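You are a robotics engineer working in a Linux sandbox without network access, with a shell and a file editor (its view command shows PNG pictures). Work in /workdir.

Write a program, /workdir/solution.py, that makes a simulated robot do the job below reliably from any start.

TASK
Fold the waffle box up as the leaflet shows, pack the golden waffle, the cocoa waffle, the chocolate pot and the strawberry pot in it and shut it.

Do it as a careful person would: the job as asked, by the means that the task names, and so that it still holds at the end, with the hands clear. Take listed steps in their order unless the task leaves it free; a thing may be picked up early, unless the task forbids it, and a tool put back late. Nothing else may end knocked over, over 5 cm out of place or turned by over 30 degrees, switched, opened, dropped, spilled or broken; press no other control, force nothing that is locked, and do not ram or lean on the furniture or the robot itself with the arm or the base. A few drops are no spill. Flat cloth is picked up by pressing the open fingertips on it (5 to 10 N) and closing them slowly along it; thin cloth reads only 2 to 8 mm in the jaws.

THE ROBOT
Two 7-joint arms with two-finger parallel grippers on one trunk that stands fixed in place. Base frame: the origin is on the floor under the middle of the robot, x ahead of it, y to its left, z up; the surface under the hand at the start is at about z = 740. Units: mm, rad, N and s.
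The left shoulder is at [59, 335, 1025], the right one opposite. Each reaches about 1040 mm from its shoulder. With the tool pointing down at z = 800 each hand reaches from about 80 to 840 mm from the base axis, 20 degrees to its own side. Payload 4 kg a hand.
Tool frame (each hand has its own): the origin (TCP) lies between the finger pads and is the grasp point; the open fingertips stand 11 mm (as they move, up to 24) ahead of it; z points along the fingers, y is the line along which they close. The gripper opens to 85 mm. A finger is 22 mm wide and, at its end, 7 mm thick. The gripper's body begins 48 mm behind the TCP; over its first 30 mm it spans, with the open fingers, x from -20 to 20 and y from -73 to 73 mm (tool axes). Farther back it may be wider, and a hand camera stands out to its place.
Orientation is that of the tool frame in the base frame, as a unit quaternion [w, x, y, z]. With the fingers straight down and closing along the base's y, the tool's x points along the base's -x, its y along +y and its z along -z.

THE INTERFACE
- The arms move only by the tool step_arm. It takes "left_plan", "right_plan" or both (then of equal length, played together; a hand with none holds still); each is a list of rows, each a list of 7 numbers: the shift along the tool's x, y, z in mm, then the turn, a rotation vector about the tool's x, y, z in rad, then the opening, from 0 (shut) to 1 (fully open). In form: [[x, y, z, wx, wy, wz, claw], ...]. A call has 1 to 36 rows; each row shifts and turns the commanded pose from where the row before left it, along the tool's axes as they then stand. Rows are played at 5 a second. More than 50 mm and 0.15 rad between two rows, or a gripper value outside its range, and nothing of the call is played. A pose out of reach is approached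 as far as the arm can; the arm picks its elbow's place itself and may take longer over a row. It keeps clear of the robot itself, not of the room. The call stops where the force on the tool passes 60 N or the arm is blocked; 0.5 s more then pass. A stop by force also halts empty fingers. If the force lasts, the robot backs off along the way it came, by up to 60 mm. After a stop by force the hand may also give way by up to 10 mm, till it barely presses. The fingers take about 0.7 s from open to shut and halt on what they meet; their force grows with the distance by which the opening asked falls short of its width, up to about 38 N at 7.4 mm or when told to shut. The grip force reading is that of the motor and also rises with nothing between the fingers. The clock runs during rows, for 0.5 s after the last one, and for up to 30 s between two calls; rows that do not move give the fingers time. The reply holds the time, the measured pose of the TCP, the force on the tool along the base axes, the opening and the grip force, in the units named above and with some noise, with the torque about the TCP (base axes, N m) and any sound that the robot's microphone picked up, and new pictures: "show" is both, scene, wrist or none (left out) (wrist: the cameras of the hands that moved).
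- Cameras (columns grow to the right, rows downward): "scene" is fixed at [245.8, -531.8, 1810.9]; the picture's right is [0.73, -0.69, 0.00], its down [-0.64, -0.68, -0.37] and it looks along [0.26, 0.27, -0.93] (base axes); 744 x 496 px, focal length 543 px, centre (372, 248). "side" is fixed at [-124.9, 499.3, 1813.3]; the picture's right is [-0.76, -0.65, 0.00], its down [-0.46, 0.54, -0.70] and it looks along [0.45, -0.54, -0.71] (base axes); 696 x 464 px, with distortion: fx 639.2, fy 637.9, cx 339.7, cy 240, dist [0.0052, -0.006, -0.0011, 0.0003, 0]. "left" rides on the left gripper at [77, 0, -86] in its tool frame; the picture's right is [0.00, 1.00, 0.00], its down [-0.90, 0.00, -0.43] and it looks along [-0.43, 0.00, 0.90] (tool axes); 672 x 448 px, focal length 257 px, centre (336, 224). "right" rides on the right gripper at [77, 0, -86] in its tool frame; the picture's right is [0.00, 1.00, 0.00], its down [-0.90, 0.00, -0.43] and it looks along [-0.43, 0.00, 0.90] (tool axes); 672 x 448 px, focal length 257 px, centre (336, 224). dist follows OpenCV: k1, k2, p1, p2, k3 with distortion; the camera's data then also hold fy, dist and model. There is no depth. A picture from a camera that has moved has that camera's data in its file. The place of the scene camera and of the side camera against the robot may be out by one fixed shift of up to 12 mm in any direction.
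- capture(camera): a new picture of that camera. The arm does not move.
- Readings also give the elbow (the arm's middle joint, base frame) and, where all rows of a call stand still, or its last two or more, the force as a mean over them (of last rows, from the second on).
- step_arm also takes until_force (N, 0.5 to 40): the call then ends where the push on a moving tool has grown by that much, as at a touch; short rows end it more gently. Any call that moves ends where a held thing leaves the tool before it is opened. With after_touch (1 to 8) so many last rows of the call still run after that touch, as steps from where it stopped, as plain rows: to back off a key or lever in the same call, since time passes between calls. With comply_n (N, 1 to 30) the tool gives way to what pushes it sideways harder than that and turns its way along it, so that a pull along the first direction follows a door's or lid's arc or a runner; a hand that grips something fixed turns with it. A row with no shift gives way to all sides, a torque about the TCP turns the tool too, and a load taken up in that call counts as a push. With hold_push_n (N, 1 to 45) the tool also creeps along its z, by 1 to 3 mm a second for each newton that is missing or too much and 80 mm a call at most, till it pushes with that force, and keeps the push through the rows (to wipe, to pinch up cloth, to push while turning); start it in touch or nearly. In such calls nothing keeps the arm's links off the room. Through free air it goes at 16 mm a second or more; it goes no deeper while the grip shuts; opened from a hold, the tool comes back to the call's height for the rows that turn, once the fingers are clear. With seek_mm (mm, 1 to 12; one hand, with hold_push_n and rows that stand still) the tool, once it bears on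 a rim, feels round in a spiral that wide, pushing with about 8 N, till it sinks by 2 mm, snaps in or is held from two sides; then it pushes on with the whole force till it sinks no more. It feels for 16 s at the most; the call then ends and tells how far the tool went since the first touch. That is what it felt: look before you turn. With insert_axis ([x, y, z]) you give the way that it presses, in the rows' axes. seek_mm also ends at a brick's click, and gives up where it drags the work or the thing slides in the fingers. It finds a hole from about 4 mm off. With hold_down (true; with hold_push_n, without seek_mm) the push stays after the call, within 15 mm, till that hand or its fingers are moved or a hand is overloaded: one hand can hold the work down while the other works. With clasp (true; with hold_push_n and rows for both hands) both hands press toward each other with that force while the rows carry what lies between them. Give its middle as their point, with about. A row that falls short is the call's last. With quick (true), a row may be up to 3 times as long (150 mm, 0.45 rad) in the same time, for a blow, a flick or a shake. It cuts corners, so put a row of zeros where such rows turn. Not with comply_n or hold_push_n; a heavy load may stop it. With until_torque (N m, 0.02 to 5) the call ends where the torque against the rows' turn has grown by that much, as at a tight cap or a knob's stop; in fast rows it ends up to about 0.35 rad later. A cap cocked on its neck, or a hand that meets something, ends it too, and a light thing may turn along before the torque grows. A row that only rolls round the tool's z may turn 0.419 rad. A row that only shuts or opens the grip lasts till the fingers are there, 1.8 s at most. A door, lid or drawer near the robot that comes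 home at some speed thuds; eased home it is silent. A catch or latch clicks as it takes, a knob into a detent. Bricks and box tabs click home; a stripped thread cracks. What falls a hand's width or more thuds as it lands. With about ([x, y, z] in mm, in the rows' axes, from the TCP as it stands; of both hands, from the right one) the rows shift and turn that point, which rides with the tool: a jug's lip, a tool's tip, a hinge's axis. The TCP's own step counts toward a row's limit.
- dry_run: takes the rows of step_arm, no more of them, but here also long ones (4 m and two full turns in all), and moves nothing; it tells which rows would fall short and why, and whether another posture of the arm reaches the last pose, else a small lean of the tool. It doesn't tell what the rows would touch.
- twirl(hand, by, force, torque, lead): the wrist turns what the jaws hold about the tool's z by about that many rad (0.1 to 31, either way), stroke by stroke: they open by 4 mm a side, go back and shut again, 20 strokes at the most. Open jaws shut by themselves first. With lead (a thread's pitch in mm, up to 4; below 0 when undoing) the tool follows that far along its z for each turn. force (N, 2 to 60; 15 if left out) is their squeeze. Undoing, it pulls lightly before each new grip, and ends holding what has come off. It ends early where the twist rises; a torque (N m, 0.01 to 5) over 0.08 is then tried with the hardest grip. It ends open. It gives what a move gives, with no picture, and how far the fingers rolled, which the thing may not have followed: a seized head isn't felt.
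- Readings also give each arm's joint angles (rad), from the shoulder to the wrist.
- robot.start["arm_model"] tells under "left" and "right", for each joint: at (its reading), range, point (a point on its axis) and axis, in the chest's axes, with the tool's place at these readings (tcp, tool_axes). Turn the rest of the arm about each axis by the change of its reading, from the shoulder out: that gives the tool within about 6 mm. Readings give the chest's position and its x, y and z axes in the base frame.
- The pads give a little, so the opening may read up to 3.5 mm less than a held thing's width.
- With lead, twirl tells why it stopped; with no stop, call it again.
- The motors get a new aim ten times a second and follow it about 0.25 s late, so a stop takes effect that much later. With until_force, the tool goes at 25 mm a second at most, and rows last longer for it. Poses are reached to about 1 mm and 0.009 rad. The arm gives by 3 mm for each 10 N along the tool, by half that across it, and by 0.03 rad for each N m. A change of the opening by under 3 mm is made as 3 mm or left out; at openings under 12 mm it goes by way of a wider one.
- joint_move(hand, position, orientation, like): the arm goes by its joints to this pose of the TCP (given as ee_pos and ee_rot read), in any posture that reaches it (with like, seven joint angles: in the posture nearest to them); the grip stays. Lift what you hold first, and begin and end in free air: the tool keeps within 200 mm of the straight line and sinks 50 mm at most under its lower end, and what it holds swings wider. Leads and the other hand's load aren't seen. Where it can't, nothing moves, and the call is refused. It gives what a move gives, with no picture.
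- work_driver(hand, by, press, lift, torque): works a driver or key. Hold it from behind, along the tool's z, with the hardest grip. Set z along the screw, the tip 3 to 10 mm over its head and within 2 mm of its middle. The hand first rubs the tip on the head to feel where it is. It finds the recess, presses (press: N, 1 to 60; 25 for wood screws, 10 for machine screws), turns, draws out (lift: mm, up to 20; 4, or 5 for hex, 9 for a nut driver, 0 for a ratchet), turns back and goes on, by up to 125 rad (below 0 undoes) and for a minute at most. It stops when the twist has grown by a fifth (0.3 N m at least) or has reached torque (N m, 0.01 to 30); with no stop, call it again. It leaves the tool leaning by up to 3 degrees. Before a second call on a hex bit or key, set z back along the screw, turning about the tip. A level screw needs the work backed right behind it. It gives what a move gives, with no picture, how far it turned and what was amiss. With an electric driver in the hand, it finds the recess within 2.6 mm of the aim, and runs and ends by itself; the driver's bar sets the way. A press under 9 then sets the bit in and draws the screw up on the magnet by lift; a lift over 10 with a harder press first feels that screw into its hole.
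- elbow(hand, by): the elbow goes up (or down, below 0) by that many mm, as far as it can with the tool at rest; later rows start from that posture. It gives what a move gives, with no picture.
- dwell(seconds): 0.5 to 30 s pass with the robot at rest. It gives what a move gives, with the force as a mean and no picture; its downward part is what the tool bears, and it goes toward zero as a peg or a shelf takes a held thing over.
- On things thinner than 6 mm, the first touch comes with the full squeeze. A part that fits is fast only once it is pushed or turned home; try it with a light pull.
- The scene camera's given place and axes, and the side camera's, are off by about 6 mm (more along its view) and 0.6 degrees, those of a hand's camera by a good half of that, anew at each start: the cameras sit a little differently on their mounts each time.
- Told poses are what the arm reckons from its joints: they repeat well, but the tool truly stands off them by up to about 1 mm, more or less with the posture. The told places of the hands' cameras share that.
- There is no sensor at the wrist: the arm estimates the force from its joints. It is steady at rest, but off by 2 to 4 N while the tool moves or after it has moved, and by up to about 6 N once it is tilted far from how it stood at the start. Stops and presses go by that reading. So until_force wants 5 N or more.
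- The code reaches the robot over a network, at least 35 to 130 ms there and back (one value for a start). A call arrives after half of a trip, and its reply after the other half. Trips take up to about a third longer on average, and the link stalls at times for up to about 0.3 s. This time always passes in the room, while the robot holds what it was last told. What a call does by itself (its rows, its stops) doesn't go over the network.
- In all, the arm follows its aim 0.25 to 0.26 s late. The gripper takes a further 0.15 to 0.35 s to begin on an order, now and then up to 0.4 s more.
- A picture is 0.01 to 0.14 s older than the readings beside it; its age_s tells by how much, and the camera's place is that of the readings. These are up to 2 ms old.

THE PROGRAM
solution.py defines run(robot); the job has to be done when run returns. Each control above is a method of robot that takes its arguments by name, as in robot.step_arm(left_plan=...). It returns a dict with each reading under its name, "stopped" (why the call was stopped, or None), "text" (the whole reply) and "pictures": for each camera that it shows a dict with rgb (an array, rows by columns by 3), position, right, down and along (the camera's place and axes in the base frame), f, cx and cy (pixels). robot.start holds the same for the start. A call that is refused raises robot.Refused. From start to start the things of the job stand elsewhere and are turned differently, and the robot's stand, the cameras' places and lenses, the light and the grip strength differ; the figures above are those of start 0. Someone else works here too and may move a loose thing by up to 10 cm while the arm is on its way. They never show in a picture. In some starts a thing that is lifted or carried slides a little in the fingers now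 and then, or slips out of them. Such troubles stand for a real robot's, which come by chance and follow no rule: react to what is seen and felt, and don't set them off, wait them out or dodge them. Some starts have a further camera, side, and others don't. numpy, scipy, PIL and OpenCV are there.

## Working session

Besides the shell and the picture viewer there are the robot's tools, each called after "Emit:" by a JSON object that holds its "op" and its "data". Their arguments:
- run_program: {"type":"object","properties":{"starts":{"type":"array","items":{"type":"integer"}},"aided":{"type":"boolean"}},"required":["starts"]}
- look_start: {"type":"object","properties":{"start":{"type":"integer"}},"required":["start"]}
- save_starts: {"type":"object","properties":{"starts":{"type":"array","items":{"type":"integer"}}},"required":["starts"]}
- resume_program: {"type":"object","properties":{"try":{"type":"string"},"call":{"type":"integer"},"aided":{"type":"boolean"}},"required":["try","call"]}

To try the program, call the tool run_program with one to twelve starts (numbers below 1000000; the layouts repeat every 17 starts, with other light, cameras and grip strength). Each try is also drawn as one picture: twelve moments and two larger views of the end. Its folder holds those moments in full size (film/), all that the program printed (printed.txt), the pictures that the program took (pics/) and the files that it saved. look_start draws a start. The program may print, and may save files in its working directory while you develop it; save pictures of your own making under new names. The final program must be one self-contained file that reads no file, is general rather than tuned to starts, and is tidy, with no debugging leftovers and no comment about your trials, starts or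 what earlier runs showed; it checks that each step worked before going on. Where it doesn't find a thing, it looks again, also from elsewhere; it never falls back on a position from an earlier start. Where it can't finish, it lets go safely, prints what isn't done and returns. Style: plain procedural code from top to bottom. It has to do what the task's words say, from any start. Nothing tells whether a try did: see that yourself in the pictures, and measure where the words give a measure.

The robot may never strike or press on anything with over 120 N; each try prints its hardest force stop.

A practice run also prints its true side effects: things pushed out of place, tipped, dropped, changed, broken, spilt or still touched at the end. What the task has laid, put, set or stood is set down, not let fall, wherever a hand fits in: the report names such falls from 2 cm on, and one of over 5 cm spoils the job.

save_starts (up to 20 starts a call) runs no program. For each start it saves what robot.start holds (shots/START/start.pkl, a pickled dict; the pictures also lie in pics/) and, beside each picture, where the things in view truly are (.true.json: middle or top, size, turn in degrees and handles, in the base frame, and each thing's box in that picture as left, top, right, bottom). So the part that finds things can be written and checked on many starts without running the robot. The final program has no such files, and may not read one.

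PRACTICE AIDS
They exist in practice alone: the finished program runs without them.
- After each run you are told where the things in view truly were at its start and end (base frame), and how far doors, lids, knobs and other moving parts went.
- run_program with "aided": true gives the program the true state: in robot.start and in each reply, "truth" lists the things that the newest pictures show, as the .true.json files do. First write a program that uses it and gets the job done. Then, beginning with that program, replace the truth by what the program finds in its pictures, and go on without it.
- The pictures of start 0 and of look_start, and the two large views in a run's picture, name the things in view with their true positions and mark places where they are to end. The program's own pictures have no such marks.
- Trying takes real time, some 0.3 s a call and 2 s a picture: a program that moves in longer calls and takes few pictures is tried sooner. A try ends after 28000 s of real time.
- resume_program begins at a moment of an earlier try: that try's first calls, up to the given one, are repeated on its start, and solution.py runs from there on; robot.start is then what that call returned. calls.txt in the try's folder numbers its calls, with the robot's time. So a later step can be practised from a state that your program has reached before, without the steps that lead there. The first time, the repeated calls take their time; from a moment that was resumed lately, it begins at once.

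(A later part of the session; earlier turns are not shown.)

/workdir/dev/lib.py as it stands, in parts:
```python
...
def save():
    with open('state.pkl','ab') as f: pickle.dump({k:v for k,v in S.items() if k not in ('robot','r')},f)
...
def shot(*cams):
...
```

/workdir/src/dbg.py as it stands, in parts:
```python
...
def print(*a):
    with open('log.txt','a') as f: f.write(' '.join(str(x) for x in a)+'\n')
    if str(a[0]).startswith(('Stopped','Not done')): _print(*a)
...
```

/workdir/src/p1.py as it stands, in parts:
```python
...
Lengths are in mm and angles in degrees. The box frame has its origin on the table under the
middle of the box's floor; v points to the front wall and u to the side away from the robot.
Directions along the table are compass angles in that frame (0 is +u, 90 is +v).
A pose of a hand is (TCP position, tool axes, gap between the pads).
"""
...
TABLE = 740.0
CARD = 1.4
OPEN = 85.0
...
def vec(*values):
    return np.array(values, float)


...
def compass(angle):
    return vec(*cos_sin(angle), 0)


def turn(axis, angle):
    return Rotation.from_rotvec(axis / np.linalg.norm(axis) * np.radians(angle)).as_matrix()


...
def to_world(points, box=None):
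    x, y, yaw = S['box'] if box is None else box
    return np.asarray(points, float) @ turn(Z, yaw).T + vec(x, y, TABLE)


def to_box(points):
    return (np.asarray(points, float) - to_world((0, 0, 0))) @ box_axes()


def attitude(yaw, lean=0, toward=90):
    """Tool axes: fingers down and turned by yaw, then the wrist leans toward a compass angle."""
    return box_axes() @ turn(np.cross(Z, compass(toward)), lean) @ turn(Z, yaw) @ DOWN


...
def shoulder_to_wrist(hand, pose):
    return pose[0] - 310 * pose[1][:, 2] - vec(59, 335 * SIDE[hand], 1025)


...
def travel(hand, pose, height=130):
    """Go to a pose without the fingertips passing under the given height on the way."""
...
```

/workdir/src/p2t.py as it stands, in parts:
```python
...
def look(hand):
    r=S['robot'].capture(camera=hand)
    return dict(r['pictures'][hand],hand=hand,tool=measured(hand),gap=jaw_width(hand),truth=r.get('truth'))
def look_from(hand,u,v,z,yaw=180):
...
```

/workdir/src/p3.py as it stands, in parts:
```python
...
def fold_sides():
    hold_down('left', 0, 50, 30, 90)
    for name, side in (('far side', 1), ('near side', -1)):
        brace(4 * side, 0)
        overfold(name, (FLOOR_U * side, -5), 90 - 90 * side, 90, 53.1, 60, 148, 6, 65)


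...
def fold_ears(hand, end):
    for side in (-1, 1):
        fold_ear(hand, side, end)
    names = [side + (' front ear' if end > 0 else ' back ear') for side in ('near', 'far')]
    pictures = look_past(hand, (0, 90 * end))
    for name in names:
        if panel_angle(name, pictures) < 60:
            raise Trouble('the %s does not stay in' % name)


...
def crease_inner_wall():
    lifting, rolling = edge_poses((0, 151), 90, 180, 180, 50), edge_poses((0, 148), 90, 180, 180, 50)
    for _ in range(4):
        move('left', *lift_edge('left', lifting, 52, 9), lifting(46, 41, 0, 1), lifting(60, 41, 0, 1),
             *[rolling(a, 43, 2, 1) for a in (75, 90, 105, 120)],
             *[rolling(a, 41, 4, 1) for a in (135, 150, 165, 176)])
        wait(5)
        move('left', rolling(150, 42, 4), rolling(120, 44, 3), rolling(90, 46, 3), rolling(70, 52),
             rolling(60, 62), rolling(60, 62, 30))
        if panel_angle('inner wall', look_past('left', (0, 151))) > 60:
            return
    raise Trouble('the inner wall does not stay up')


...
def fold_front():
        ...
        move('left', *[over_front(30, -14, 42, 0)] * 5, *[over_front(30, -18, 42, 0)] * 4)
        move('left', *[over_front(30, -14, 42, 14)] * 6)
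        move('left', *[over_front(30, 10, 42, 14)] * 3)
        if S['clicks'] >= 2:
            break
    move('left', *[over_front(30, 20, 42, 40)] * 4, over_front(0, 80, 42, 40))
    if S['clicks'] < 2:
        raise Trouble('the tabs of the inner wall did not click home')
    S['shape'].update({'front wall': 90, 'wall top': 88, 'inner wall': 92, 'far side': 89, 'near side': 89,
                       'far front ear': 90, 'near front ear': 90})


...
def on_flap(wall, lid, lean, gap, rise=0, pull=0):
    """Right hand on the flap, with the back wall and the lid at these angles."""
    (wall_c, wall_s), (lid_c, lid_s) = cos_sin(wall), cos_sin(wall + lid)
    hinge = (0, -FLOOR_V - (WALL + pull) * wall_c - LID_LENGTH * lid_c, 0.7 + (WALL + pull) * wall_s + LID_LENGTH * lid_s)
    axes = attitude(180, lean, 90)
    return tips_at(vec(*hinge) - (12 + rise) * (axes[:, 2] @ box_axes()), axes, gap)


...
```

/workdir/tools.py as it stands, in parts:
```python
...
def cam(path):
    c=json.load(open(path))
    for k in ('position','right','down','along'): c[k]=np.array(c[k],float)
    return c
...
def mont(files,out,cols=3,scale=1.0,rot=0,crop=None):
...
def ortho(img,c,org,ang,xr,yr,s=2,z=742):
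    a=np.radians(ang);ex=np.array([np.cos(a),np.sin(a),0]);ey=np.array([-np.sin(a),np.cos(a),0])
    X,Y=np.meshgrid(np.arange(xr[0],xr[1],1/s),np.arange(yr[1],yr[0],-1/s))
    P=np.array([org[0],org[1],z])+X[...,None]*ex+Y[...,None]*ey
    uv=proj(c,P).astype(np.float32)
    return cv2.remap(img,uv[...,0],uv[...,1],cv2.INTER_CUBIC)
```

```bash
cd /workdir; python3 - <<'E'
from tools import *
ims=[]
for s in range(17):
    f=f'shots/{s}/pics/000_scene.png';c=cam(f[:-3]+'json')
    im=np.array(Image.open(f).convert('RGB'))
    o=ortho(im,c,(0,0),0,(120,800),(-800,350),0.36,740)
    for x in (200,300,400,500,600,700): o[:6,int((x-120)*.36)]=(255,0,0);o[::12,int((x-120)*.36)]=(255,0,0)
    for y in (-600,-400,-200,0,200): o[int((350-y)*.36),::12]=(0,0,255)
    o=Image.fromarray(o);ImageDraw.Draw(o).text((3,3),str(s),fill=(255,255,0));ims.append(o)
a=sorted(glob.glob('runs/057_start19/pics/*right.png'))[-1]
ims.append(Image.open(a).convert('RGB').crop((200,0,445,414)))
mont(ims,'v/a.png',6,1)
E
```

```text
(no output)
```

View /workdir/v/a.png

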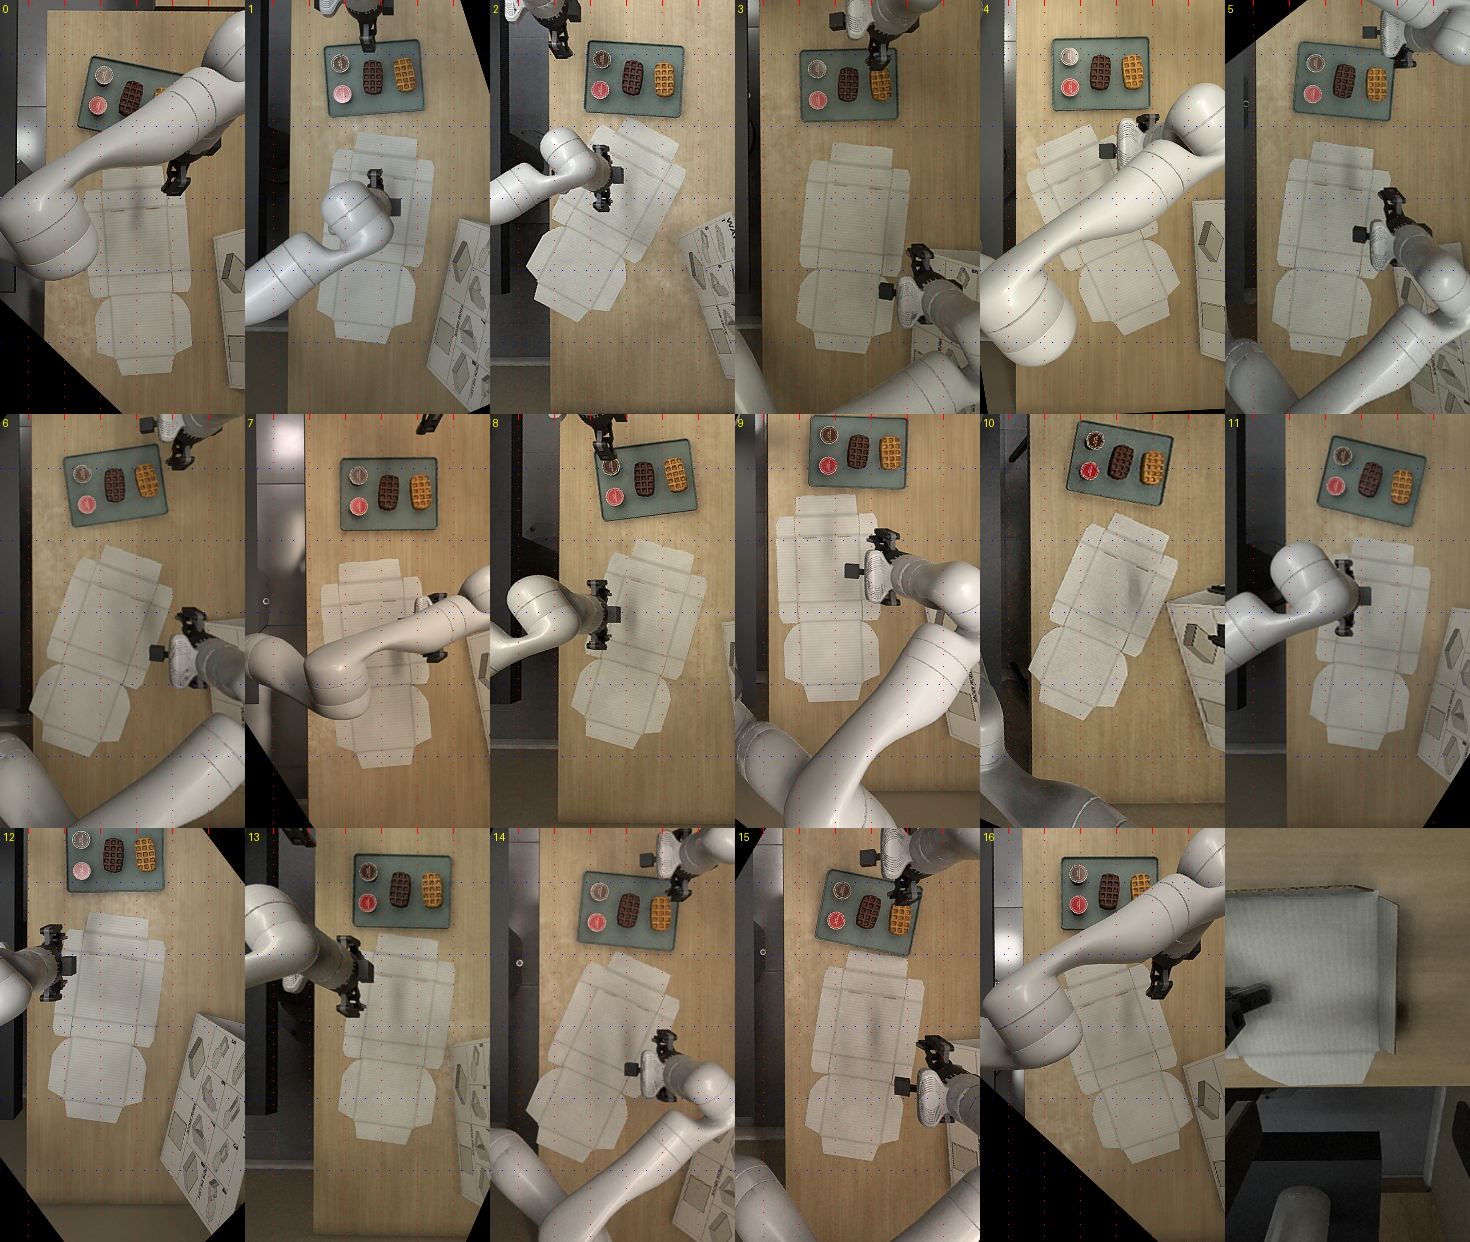

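```bash
cd /workdir
cat > src/p2.py <<'E'

# ---------------------------------------------------------------- the shape of the box

def both_ways(half):
    return half + [(-u, v) for u, v in half[::-1]]


def cut_pattern():
    """Each panel with its parent, the compass angle and distance of its hinge, and its flat outline."""
    panels = {
        'floor': (None, 0, 0, both_ways([(88.4, -92), (88.4, 92)])),
        'front wall': ('floor', 90, 92, both_ways([(88.4, 92), (88.4, 146.1)])),
        'wall top': ('front wall', 90, 146.1, both_ways([(85.3, 146.1), (85.3, 151)])),
        'inner wall': ('wall top', 90, 151, both_ways([(85.3, 151), (85.3, 203.5)])),
        'back wall': ('floor', -90, 92, both_ways([(88.4, -92), (88.4, -146)])),
        'lid': ('back wall', -90, 146, both_ways([(85.3, -146), (85.3, -323)])),
        'flap': ('lid', -90, 323, both_ways([(79, -323), (68, -369)]))}
    for side, sign in (('far', 1), ('near', -1)):
        def mirrored(points, end=1):
            return [(sign * u, end * v) for u, v in points]
        out = 90 - 90 * sign
        ear = [(90, 90), (140, 90), (140, 130), (130, 149), (90, 149)]
        wing = [(85.3, -151), (102, -159), (117, -173), (127, -189), (131, -205), (131, -300), (85.3, -318)]
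        panels[side + ' side'] = ('floor', out, 88.4, mirrored([(88.4, -90), (141.5, -90), (141.5, 90), (88.4, 90)]))
        panels[side + ' front ear'] = (side + ' side', 90, 90, mirrored(ear))
        panels[side + ' back ear'] = (side + ' side', -90, 90, mirrored(ear, -1))
        panels[side + ' wing'] = ('lid', out, 85.3, mirrored(wing))
    return panels


PANELS = cut_pattern()


def faces(shape, eye):
    """Corners (box frame) of the face that each panel shows to the eye, for the given fold angles."""
    frames, corners = {None: (np.eye(3), CARD / 2 * Z)}, {}
    for name, (parent, out, distance, outline) in PANELS.items():
        axes, shift = frames[parent]
        fold, hinge = turn(np.cross(compass(out), Z), shape.get(name, 0)), distance * compass(out)
        axes, shift = axes @ fold, axes @ (hinge - fold @ hinge) + shift
        frames[name] = axes, shift
        middle = vec(*outline) @ axes[:, :2].T + shift
        corners[name] = middle + CARD / 2 * np.sign((eye - middle[0]) @ axes[:, 2]) * axes[:, 2]
    return corners


def is_firm(name):
    """Whether a panel's place is sure: it lies flat on the table or the latched front holds it."""
    if S['shape'].get('wall top') and name in ('front wall', 'wall top', 'far side', 'near side'):
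        return True
    return name is None or (not S['shape'].get(name) and is_firm(PANELS[name][0]) and not S['shape'].get(PANELS[name][0]))


# ---------------------------------------------------------------- pictures

def camera(picture, mounts=None):
    """Place and axes of a hand's camera, corrected for how it truly sits on its mount."""
    mount = (mounts or S['mounts'])[picture['hand']]
    axes = picture['axes']
    return picture['position'] + axes @ mount[:3], axes @ Rotation.from_rotvec(mount[3:], degrees=True).as_matrix()


def project(picture, points, mounts=None):
    place, axes = camera(picture, mounts)
    seen = (points - place) @ axes
    return picture['f'] * seen[..., :2] / np.maximum(seen[..., 2:], 20) + (picture['cx'], picture['cy'])


def sample(image, pixels, outside=0):
    pixels = pixels.astype(np.float32)
    return cv2.remap(image, pixels[..., 0], pixels[..., 1], cv2.INTER_LINEAR, borderValue=(outside,) * 4)


def grid(x_range, y_range, cell, z):
    """World points of a level map; its rows run along x and its columns along y."""
    x, y = np.meshgrid(np.arange(*x_range, cell), np.arange(*y_range, cell), indexing='ij')
    return np.stack([x, y, np.full(x.shape, z)], -1)


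def develop(hand, shot):
    """Add to a picture its brightness and tints, each relative to the wood of the table."""
    picture = dict(shot, hand=hand, axes=np.c_[shot['right'], shot['down'], shot['along']])
    red, green, blue = np.log(cv2.GaussianBlur(shot['rgb'].astype(np.float32), (0, 0), 0.8) + 3).transpose(2, 0, 1)
    tones = np.dstack([green, blue - red, green - red])
    upper = cv2.blur(tones, (7, 7))[:270:3, ::3].reshape(-1, 3)
    lit = upper[upper[:, 0] > np.percentile(upper[:, 0], 90) - 0.8]
    wood = S['wood'].get(hand, np.percentile(lit[:, 1], 20))
    for width in (0.12, 0.08):
        alike = lit[np.abs(lit[:, 1] - wood) < width]
        wood = np.median(alike[:, 1]) if len(alike) > 200 else wood
    S['wood'].setdefault(hand, wood)
    tones -= np.median(alike if len(alike) > 200 else lit, 0)
    picture['light'], picture['blue'], picture['green'] = (np.ascontiguousarray(t) for t in tones.transpose(2, 0, 1))
    dark = cv2.morphologyEx((picture['light'] < -1.15).astype(np.uint8), cv2.MORPH_OPEN, np.ones((5, 5)))
    picture['clear'] = 1 - cv2.dilate(dark, np.ones((7, 7))).astype(np.float32)
    picture['card'] = np.clip((picture['blue'] - 0.08) / 0.16, 0, 1)
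    return picture


def look(hand):
    return develop(hand, S['robot'].capture(camera=hand)['pictures'][hand])


def within_reach(hand, pose):
    """The pose, shifted along the table if need be to where the arm is neither stretched nor cramped."""
    arm = shoulder_to_wrist(hand, pose)
    level = np.linalg.norm(arm[:2])
    wanted = np.sqrt(max(np.clip(np.linalg.norm(arm), 290, 690) ** 2 - arm[2] ** 2, 1))
    return pose[0] + vec(*arm[:2], 0) * (wanted / level - 1), pose[1], pose[2]


def look_from(hand, u, v, height, yaw=180, clearance=130):
    """A picture with the hand's camera over (u, v); it sees farthest toward the compass angle yaw."""
    axes = attitude(yaw)
    pose = within_reach(hand, (to_world((u, v, height)) - axes @ vec(77, 0, -86), axes, OPEN))
    travel(hand, pose, clearance, settle=3)
    return look(hand)


# ---------------------------------------------------------------- finding the box

def silhouette(picture, shape):
    mask = np.zeros(picture['card'].shape, np.uint8)
    for corners in faces(shape, to_box(camera(picture)[0])).values():
        cv2.fillPoly(mask, [np.round(16 * project(picture, to_world(corners))).astype(np.int32)], 1, shift=4)
    return mask


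def match_outline(picture, span):
    """Points of the box's outline, its normals in the picture, and where card meets wood along them."""
    mask = silhouette(picture, S['shape']).astype(np.float32)
    points, tangents = [], []
    for name, corners in faces(S['shape'], to_box(camera(picture)[0])).items():
        for a, b in zip(corners, np.roll(corners, -1, 0)) if is_firm(name) else ():
            length = np.linalg.norm(b - a)
            for along in np.arange(5, length - 4, 5):
                points.append(a + (b - a) * along / length)
                tangents.append((b - a) / length)
    points = vec(*points)
    pixels = project(picture, to_world(points))
    tangent = project(picture, to_world(points + tangents)) - pixels
    tangent /= np.linalg.norm(tangent, axis=1, keepdims=True) + 1e-9
    normal = tangent[:, ::-1] * (1, -1)
    beside = sample(mask, pixels[:, None] + vec(-5, -2, 2, 5)[:, None] * normal[:, None])
    step = beside[:, :2].mean(1) - beside[:, 2:].mean(1)
    normal *= np.sign(step)[:, None]
    offsets = np.arange(-span - 3, span + 3.1, 0.5)
    rays = pixels[:, None] + offsets[:, None] * normal[:, None]
    blue = sum(sample(picture['blue'], rays + k * tangent[:, None]) for k in (-1.5, 0, 1.5)) / 3
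    clear = sample(picture['clear'], rays)
    inner, outer = (blue[:, :-12] + blue[:, 2:-10]) / 2, (blue[:, 12:] + blue[:, 10:-2]) / 2
    usable = (clear[:, :-12] > 0.9) & (clear[:, 12:] > 0.9) & (np.abs(outer) < 0.17) & (inner - outer > 0.14)
    drop = blue[:, 3:-9] + blue[:, 4:-8] + blue[:, 5:-7] - blue[:, 7:-5] - blue[:, 8:-4] - blue[:, 9:-3]
    best = np.argmax(np.where(usable, drop, -9), 1)
    rows = np.arange(len(best))
    shown = (np.abs(step) > 0.8) & (sample(picture['clear'], pixels[:, None])[:, 0] > 0.9)
    good = shown & usable[rows, best]
    near = best[:, None] + np.arange(13)
    level = (blue[rows[:, None], near] - outer[rows, best, None]) / np.maximum((inner - outer)[rows, best, None], 0.1)
    where = offsets[best] - 0.25 + 0.5 * np.clip(level, -0.2, 1.2).sum(1)
    return points[good], normal[good], (pixels + where[:, None] * normal)[good], shown.sum()


def fit_box(pictures, calibrate=False):
    """Fit the box's place to its outline, and on request the camera mounts too. Tells if it fits."""
    hands = sorted({picture['hand'] for picture in pictures}) if calibrate else []
    spread = np.tile([4, 4, 4, 0.4, 0.4, 0.4], len(hands))

    def unpack(values):
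        return values[:3], {**S['mounts'], **{hand: values[3 + 6 * k:9 + 6 * k] for k, hand in enumerate(hands)}}

    def misses(values):
        box, mounts = unpack(values)
        edges = [((project(picture, to_world(points, box), mounts) - found) * normals).sum(1)
                 for picture, (points, normals, found, _) in zip(pictures, matches)]
        return np.concatenate([*edges, values[3:] / spread, (box - S['box']) * 0.01])
    for span in (12, 6, 3):
        matches = [match_outline(picture, span) for picture in pictures]
        if sum(len(match[0]) for match in matches) < 20:
            return False
        fit = least_squares(misses, np.concatenate([S['box'], *[S['mounts'][hand] for hand in hands]]),
                            loss='soft_l1', f_scale=0.5)
        S['box'], S['mounts'] = unpack(fit.x)
    count = sum(len(match[0]) for match in matches)
    S['fit'] = (count, sum(match[3] for match in matches), np.sum(np.abs(fit.fun[:count]) < 1), np.median(np.abs(fit.fun[:count])))
    return np.sum(np.abs(fit.fun[:count]) < 1) > 0.5 * sum(match[3] for match in matches)


def search_box(pictures, distance, angle):
    """Find the box's place roughly, within a distance and an angle of where it is thought to be."""
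    cell, (x, y, yaw) = 4, S['box']
    half = distance + 420
    points = grid((x - half, x + half + 1), (y - half, y + half + 1), cell, TABLE)
    votes = sum(sample((2 * picture['card'] - 1) * picture['clear'], project(picture, points)) for picture in pictures)
    votes = np.clip(votes, -1, 1)
    eye, best = to_box(camera(pictures[0])[0]), None
    shadows = [eye + (corners - eye) * (eye[2] / (eye[2] - corners[:, 2:])) for corners in faces(S['shape'], eye).values()]
    for trial in np.arange(yaw - angle, yaw + angle + 1, 2):
        mask = np.zeros((211, 211), np.uint8)
        for shadow in shadows:
            cv2.fillPoly(mask, [np.round(to_world(shadow, (0, 0, trial))[:, 1::-1] / cell + 105).astype(np.int32)], 1)
        band = np.ones((11, 11))
        pattern = (mask - 0.7 * cv2.erode(mask, band)) - (cv2.dilate(mask, band) - mask)
        _, score, _, (column, row) = cv2.minMaxLoc(cv2.matchTemplate(votes, pattern.astype(np.float32), cv2.TM_CCORR))
        if best is None or score > best[0]:
            best = score, vec(x - distance + cell * row, y - distance + cell * column, trial)
    S['box'] = best[1]


def panel_angle(name, pictures, angles=range(0, 111, 3)):
    """The fold angle at which a panel's silhouette fits the pictures best."""
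    misfit = [sum(((1 - 2 * picture['card']) * picture['clear'])[silhouette(picture, {**S['shape'], name: angle}) > 0].sum()
                  for picture in pictures) for angle in angles]
    return angles[int(np.argmin(misfit))]

E
cat > vt.py <<'E'
import pickle,glob,numpy as np,sys,time
G={}
def load():
    G.clear();exec(open('/workdir/src/p1.py').read()+open('/workdir/src/p2.py').read(),G);return G
def looks(run):
    out=[];f=open(glob.glob(f'/workdir/runs/{run}*')[0]+'/looks.pkl','rb')
    while True:
        try: out.append(pickle.load(f))
        except EOFError: return out
def fresh():
    S=G['S'];S.clear();S.update(shape={},wood={},mounts={h:np.zeros(6) for h in ('left','right')},box=np.array([450,-200,0.]));return S
np.set_printoptions(suppress=True,precision=2,linewidth=160)
E
cat > t1.py <<'E'
from vt import *
load()
for run in ('056','057_start17','057_start19','057_start21','057_start26'):
    L=looks(run);S=fresh()
    P=[G['develop'](l['hand'],l['pic']) for l in L]
    t=time.time();G['search_box'](P[1::-1],260,50);true=L[2]['true'];print(run,S['wood'],'coarse',S['box']-true,round(time.time()-t,1))
    ok=G['fit_box'](P[1:2]);print(' one',ok,S['box']-true,S['fit'])
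    n=sum(l['step'].startswith('find') for l in L)
    t=time.time();ok=G['fit_box'](P[1:n],True);print(' cal',ok,S['box']-true,S['fit'],S['mounts']['right'],S['mounts']['left'],round(time.time()-t,1))
    for l,p in zip(L[n:],P[n:]):
        if l['true'] is None or (l['step'].startswith('pack') and l['n']%4): continue
        S['shape']=dict(l['shape']);S['box']=l['true']+[2,-2,.5]
        TR={'far side':'left side','near side':'right side','far back ear':'left back ear','near back ear':'right back ear','far front ear':'left front ear','near front ear':'right front ear','inner wall':'inner wall','flap':'lid flap','far wing':'left lid wing','near wing':'right lid wing'}
        new=[k for k in TR if k not in S['shape'] and l['T'].get('waffle box '+TR[k],{}).get('now',0)>20]
        for k in new: S['shape'][k]=85
        ok=G['fit_box']([p]);print('  ',l['n'],l['hand'],ok,S['box']-l['true'],np.array(S['fit']),[(k,G['panel_angle'](k,[p]),l['T']['waffle box '+TR[k]]['now']) for k in new])
E
python3 t1.py
```

```text
056 {'left': np.float32(-0.43820968), 'right': np.float32(-0.5349616)} coarse [-2.01  3.87 -0.21] 0.2
 one True [-0.88  2.01  0.15] (211, np.int64(214), np.int64(186), np.float64(0.3519055278487512))
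 cal True [-0.17  0.66  0.02] (1292, np.int64(1301), np.int64(1163), np.float64(0.4057565357490789)) [ 2.33  1.46  0.45  0.25 -0.15  0.02] [-2.39 -0.48 -6.68  0.23  0.27  0.18] 0.3
   33 right True [0.32 0.31 0.05] [132.   136.   121.     0.13] [('far side', 84, 82.8)]
   43 right True [ 0.03  0.46 -0.02] [65.   66.   47.    0.47] [('near side', 87, 84.7)]
   54 right True [0.11 1.17 0.04] [154.   159.   135.     0.31] [('far back ear', 81, 83.4), ('near back ear', 84, 83.4)]
   63 right True [-0.11  0.71 -0.1 ] [184.   184.   150.     0.28] []
   77 left True [ 0.4   1.06 -0.04] [97.  98.  77.   0.7] [('far front ear', 51, 83.1), ('near front ear', 75, 84.8)]
   87 left True [ 0.89  2.2  -0.17] [46.  48.  39.   0.4] [('inner wall', 93, 91.6)]
   111 right True [-0.71  0.37  0.05] [282.   285.   212.     0.54] []
   124 right True [-0.63 -1.04  0.13] [100.   127.    94.     0.38] [('flap', 75, 73.3)]
   134 right True [ 2.29 -1.76 -0.63] [57.  86.  53.   0.1] [('far wing', 93, 90.6)]
   144 right False [-0.2 -3.2  0.1] [41.   78.   27.    0.29] [('near wing', 93, 91.4)]
   164 left False [-6.94  0.49 -0.83] [156.   190.    80.     0.97] []
   176 left False [-6.51 -0.91 -1.77] [141.   197.    60.     1.21] []
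   188 left False [-7.49  1.07 -0.74] [123.   187.    89.     0.49] []
   200 left True [-7.5   0.76 -0.68] [124.   189.    99.     0.53] []
   225 right True [-2.23 -0.05 -0.16] [131.   131.    95.     0.63] []
057_start17 {'left': np.float32(-0.31345642), 'right': np.float32(-0.3859264)} coarse [1.   1.   1.55] 0.2
 one True [1.77 3.65 0.11] (169, np.int64(179), np.int64(120), np.float64(0.3946488644200904))
 cal True [-0.92  0.9   0.36] (869, np.int64(884), np.int64(812), np.float64(0.2937663876027381)) [ 0.05  1.19  6.67 -0.1   0.32 -0.05] [0. 0. 0. 0. 0. 0.] 0.2
057_start19 {'left': np.float32(-0.38183236), 'right': np.float32(-0.40715876)} coarse [ 1.8  -0.8   0.62] 0.2
 one False [ 0.73 -2.1   1.24] (171, np.int64(244), np.int64(71), np.float64(1.3197935058561776))
 cal True [ 0.24 -0.04  0.58] (1200, np.int64(1345), np.int64(1109), np.float64(0.3526078757494735)) [ 2.36 -0.9  10.62 -0.19  0.21 -0.24] [-1.6  -0.69  1.45  0.32  0.4  -0.09] 0.3
   33 right True [-0.66  0.12  0.32] [171.  210.  146.    0.4] [('far side', 84, 83.7)]
   43 right True [-0.65  0.38  0.73] [105.   142.    81.     0.48] [('near side', 87, 83.8)]
   54 right True [-0.93  0.48  0.63] [126.   163.   103.     0.45] [('far back ear', 81, 83.5), ('near back ear', 90, 84.6)]
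   63 right True [-1.24 -0.01  0.64] [173.   185.   134.     0.45] []
   77 left True [0.03 0.61 0.49] [97.   98.   71.    0.68] [('far front ear', 51, 83.3), ('near front ear', 75, 84.8)]
   87 left True [0.97 3.2  0.34] [46.  48.  40.   0.5] [('inner wall', 90, 91.9)]
   111 right True [-1.57 -0.47  0.99] [264.   284.   192.     0.59] []
   124 right True [-3.95 -1.83  1.02] [ 82.   125.    73.     0.44] [('flap', 75, 73.6)]
   134 right False [-4.11 -1.22  0.96] [46.   94.   42.    0.41] [('far wing', 93, 91.8)]
   145 right False [-3.63 -1.07  0.71] [48.   92.   42.    0.46] []
   154 right False [-4.4  25.24  0.52] [48.   92.   42.    0.46] []
   163 right False [-5.15 26.26  0.72] [48.   92.   42.    0.46] []
   172 right True [-3.76 -1.27  0.66] [61.   87.   55.    0.33] []
057_start21 {'left': np.float32(-0.40280923), 'right': np.float32(-0.5318858)} coarse [ 0.4   6.   -0.08] 0.2
 one True [2.6  4.73 0.33] (264, np.int64(265), np.int64(194), np.float64(0.436456103006329))
 cal True [0.12 0.15 0.25] (1370, np.int64(1379), np.int64(1297), np.float64(0.3368973785707382)) [ 1.31  0.67 -1.01 -0.3   0.3   0.14] [ 0.64  0.4   6.9  -0.28  0.46 -0.28] 0.3
   33 right True [-0.42  0.18  0.42] [200.   200.   176.     0.39] [('far side', 84, 83.8)]
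   43 right True [-0.89  0.32  0.55] [135.   135.   119.     0.36] [('near side', 87, 84.6)]
   54 right True [-0.61  0.35  0.41] [158.   158.   138.     0.37] [('far back ear', 75, 84.2), ('near back ear', 84, 83.6)]
   63 right True [-0.75  0.84  0.52] [185.   185.   152.     0.41] []
   77 left True [0.7  0.28 0.34] [96.   96.   75.    0.62] [('far front ear', 54, 83.4), ('near front ear', 75, 84.9)]
   87 left True [1.4  2.82 0.18] [44.   45.   38.    0.37] [('inner wall', 90, 91.6)]
   116 right True [-1.11  0.5   0.48] [284.   287.   213.     0.55] []
   129 right True [-2.48 -1.11  0.44] [107.   131.    96.     0.36] [('flap', 78, 75.6)]
   139 right True [-2.83 -0.89  0.6 ] [69.   94.   66.    0.28] [('far wing', 93, 94.0)]
   149 right False [-2.08 -4.53 -0.19] [69.   96.   47.    0.64] [('near wing', 102, 94.3)]
   230 right True [-2.78 -0.49  0.09] [143.   143.   107.     0.59] []
057_start26 {'left': np.float32(-0.4010663), 'right': np.float32(-0.568755)} coarse [ 1.2 -1.   0.1] 0.2
 one True [ 0.22 -0.86  0.53] (290, np.int64(291), np.int64(244), np.float64(0.44575119736500457))
 cal True [-0.04  0.51  0.37] (1405, np.int64(1414), np.int64(1338), np.float64(0.3575151141798745)) [-0.03 -0.37  2.12 -0.01 -0.12  0.09] [ 1.16  1.36 -3.44  0.21 -0.02 -0.23] 0.3
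   33 right True [-0.89  0.68  0.54] [199.   200.   174.     0.39] [('far side', 84, 83.5)]
   43 right True [-0.96  0.76  0.49] [134.   135.   110.     0.42] [('near side', 87, 84.0)]
```

```bash
cd /workdir; cat > t2.py <<'E'
from vt import *
import cv2
from PIL import Image
load()
acc=[];ims=[]
for run in ('056','057_start17','057_start19','057_start21','057_start26'):
    L=looks(run);S=fresh()
    n=sum(l['step'].startswith('find') for l in L)
    P=[G['develop'](l['hand'],l['pic']) for l in L[:n]]
    S['box']=L[2]['true'].copy();G['fit_box'](P[1:n],True)
    print(run,S['box']-L[2]['true'],[ (p['age_s']) for p in P])
    b=S['box'].copy()
    for p in P[1:]:
        S['box']=b.copy();G['fit_box']([p]);print('    ',p['hand'],S['box']-b,np.array(S['fit']))
    S['box']=b
    U,V=np.meshgrid(np.arange(-160,160,.4),np.arange(-385,220,.4),indexing='ij')
    W=G['to_world'](np.stack([U,V,U*0+1.4],-1))
    for p in P[2:]:
        px=G['project'](p,W);w=G['sample'](p['clear'],px)/np.linalg.norm(W-p['position'],axis=-1)**4
        acc.append((G['sample'](p['card'],px)*w,w,G['sample'](p['light'],px)*w))
w=sum(a[1] for a in acc);m=sum(a[0] for a in acc)/w;l=sum(a[2] for a in acc)/w
im=np.clip(np.dstack([m*255,m*255,m*255])*0.5+(l[...,None]+.3)*200,0,255).astype(np.uint8)
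for c in G['faces']({},np.array([0,0,300])).values():
    cv2.polylines(im,[np.round((c[:,1::-1]+[385,160])/.4).astype(np.int32)],True,(255,0,0))
Image.fromarray(im).save('v/a.png')
def edge(u,v,du,dv):
    t=np.arange(-6,6.01,.1);x=(u+du*t+160)/.4;y=(v+dv*t+385)/.4
    f=cv2.remap(m.astype(np.float32),y[None].astype(np.float32),x[None].astype(np.float32),1)[0]
    return round(float(-6+f.sum()*.1),1)
for s in (1,-1):
    print('side',[edge(141.5*s,v,s,0) for v in (-70,0,70)],'ear',[edge(140*s,v,s,0) for v in (-110,110)],'earend',[edge(115*s,149*e,0,e) for e in (-1,1)],'inner',[edge(85.3*s,v,s,0) for v in (160,175,190)],'front',[edge(u*s,203.5,0,1) for u in (10,25,49,75)],'wing',[edge(131*s,v,s,0) for v in (-215,-255,-290)],'wend',edge(108.15*s,-309,0,-1),'flap',edge(73.5*s,-346,s,0),[edge(u*s,-369,0,-1) for u in (20,55)],'curve',[edge(u*s,v,s*.7,.7) for u,v in((102,-159),(109.5,-166),(117,-173),(122,-181),(127,-189),(129,-197))])
E
python3 t2.py
```

```text
056 [-0.17  0.66  0.02] [0.046, 0.041, 0.048, 0.018, 0.016, 0.046, 0.025]
     right [-0.38  0.29  0.05] [212.   214.   192.     0.33]
     right [ 0.12 -0.26  0.03] [301.   301.   274.     0.33]
     right [ 0.08 -0.2  -0.07] [207.  208.  199.    0.3]
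     right [-0.55 -0.47  0.1 ] [187.   189.   180.     0.17]
     left [ 0.53  0.86 -0.01] [230.   230.   214.     0.41]
     left [-0.46  0.42 -0.13] [159.   161.   132.     0.13]
057_start17 [-0.92  0.9   0.36] [0.026, 0.036, 0.037, 0.031, 0.034]
     right [-0.13  0.58 -0.02] [168.   176.   160.     0.13]
     right [ 0.01 -0.01  0.01] [198.   201.   196.     0.16]
     right [-0.04 -0.2   0.04] [300.  301.  277.    0.3]
     right [ 0.12 -0.12 -0.07] [203.   205.   197.     0.34]
057_start19 [ 0.24 -0.04  0.58] [0.036, 0.021, 0.034, 0.036, 0.028, 0.047, 0.029]
     right [-0.16  0.07  0.05] [204.   242.   178.     0.37]
     right [-0.11 -0.14  0.01] [172.   201.   164.     0.35]
     right [-0.04 -0.12  0.02] [260.   301.   240.     0.36]
     right [ 0.   -0.19 -0.14] [185.   201.   178.     0.16]
     left [ 0.02  0.37 -0.07] [150.   152.   145.     0.09]
     left [0.2  0.24 0.  ] [230.   252.   202.     0.35]
057_start21 [0.12 0.15 0.25] [0.09, 0.11, 0.105, 0.102, 0.108, 0.116, 0.113]
     right [ 0.16  0.44 -0.06] [262.   263.   257.     0.34]
     right [ 0.15 -0.48  0.03] [200.   205.   199.     0.35]
     right [ 0.04 -0.31  0.05] [300.   301.   275.     0.38]
     right [-0.03 -0.04 -0.04] [206.   208.   199.     0.13]
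     left [-0.09 -0.13 -0.05] [148.   150.   142.     0.09]
     left [-0.14  0.32  0.02] [251.   253.   231.     0.33]
057_start26 [-0.03  0.51  0.37] [0.024, 0.028, 0.033, 0.035, 0.04, 0.018, 0.033]
     right [ 0.1  -0.27  0.05] [290.   291.   284.     0.37]
     right [-0.05  0.07 -0.01] [201.   204.   197.     0.33]
     right [-0.1   0.27  0.01] [300.   302.   278.     0.43]
     right [ 0.08  0.14 -0.07] [207.   209.   197.     0.36]
     left [-0.03  0.02 -0.06] [151.   154.   145.     0.09]
     left [-0.   -0.    0.01] [255.   255.   230.     0.41]
side [0.5, 0.6, 0.4] ear [0.7, 0.6] earend [0.4, 0.7] inner [0.6, -0.1, -0.8] front [-0.3, -0.3, 1.7, -0.3] wing [0.5, 0.5, 0.5] wend 0.0 flap 1.2 [-0.2, -0.2] curve [1.4, 0.8, -1.1, -1.1, -1.8, 0.1]
side [0.9, 1.0, 1.0] ear [0.9, 1.0] earend [0.3, 0.6] inner [0.6, -0.1, -1.0] front [0.1, -0.2, 1.7, -0.1] wing [1.3, 1.7, 1.6] wend 0.7 flap 2.1 [0.4, 0.6] curve [1.5, 0.9, -1.1, -0.2, -0.9, 0.9]
```

View /workdir/v/a.png

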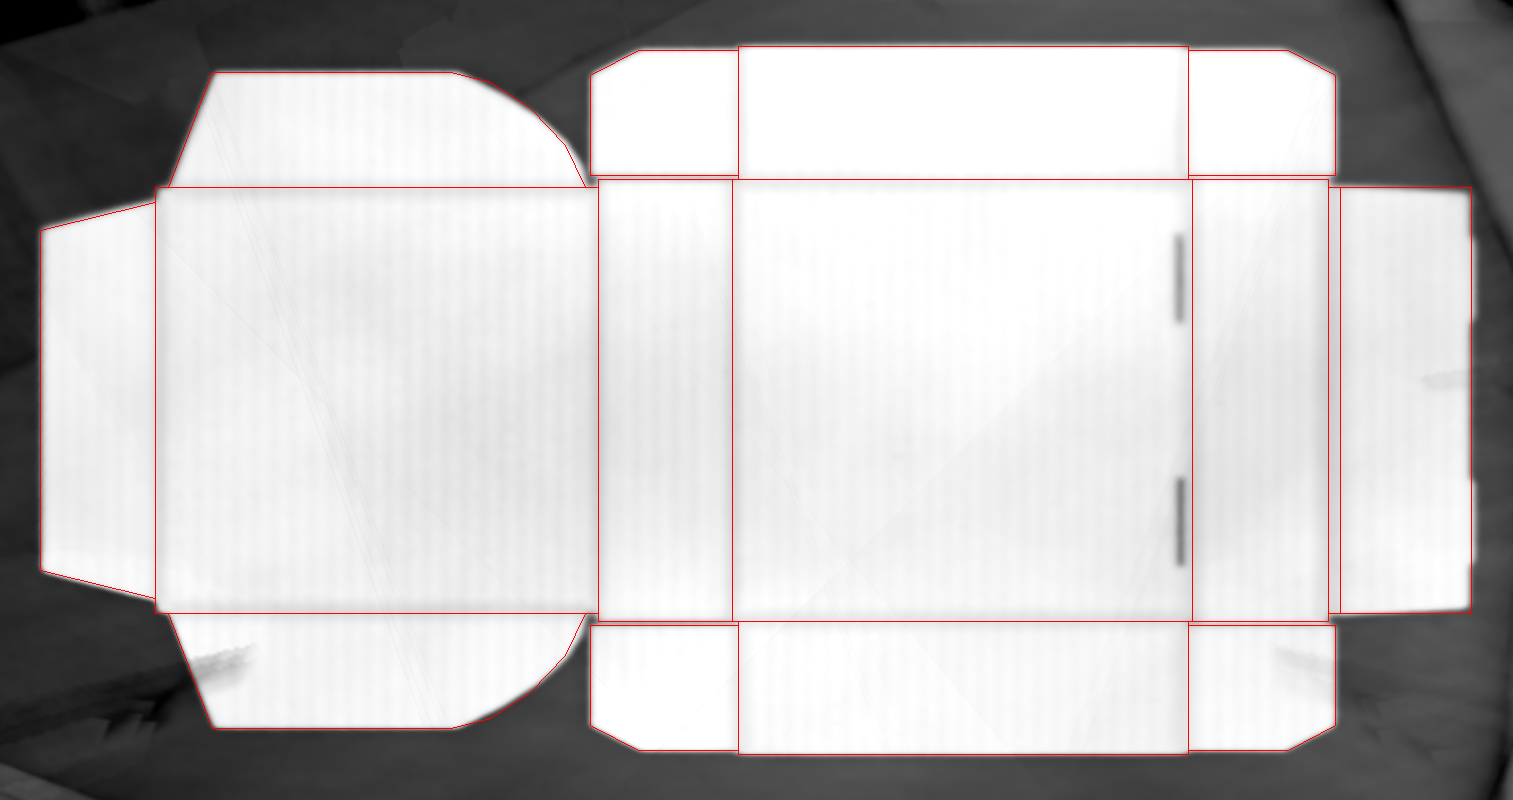

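```bash
cd /workdir; python3 - <<'E'
s=open('src/p2.py').read()
s=s.replace("both_ways([(85.3, 151), (85.3, 203.5)])","both_ways([(85.5, 151), (83, 202.6), (66, 202.6), (66, 204.5),\n                                                       (32, 204.5), (32, 202.6)])")
s=s.replace("[(79, -323), (68, -369)]","[(80, -323), (69, -368.6)]")
s=s.replace("[(85.3, -151), (102, -159), (117, -173), (127, -189), (131, -205), (131, -300), (85.3, -318)]","[(85.3, -150), (103.5, -159.5), (115.7, -174.3), (125.6, -190.4), (131.2, -205), (131.2, -299.6), (85.3, -317.7)]")
open('src/p2.py','w').write(s)
E
cat >> vt.py <<'E'
import cv2
from PIL import Image
from tools import mont
def draw(p,sc=2,crop=None,mode='rgb'):
    S=G['S'];im=p['rgb'] if mode=='rgb' else np.repeat(np.clip(p[mode]*300+100,0,255).astype(np.uint8)[...,None],3,2)
    im=cv2.resize(im,None,fx=sc,fy=sc,interpolation=cv2.INTER_CUBIC)
    f=lambda px:np.round((px+.5)*sc-.5).astype(np.int32)
    for c in G['faces'](S['shape'],G['to_box'](G['camera'](p)[0])).values(): cv2.polylines(im,[f(G['project'](p,G['to_world'](c)))],True,(255,0,0))
    for q in G['match_outline'](p,3)[2]: cv2.circle(im,tuple(int(x) for x in f(q)),1,(0,0,255),-1)
    im=Image.fromarray(im)
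    return im.crop([c*sc for c in crop]) if crop else im
def calib(run):
    L=looks(run);S=fresh();n=sum(l['step'].startswith('find') for l in L)
    P=[G['develop'](l['hand'],l['pic']) for l in L]
    S['box']=L[2]['true'].copy();G['fit_box'](P[1:n],True);return L,P,S
E
cat > t3.py <<'E'
from vt import *
load();L,P,S=calib('056');ims=[]
for l,p in zip(L,P):
    if l['n'] in (111,161,164,225):
        S['shape']=dict(l['shape']);S['box']=l['true'].copy()
        c=G['project'](p,G['to_world']((0,0,30)));x=int(np.clip(c[0]-150,0,372))
        ims.append(draw(p,3,(x,40,x+300,300)))
mont(ims,'v/a.png',2)
E
python3 t3.py
```

```text
(no output)
```

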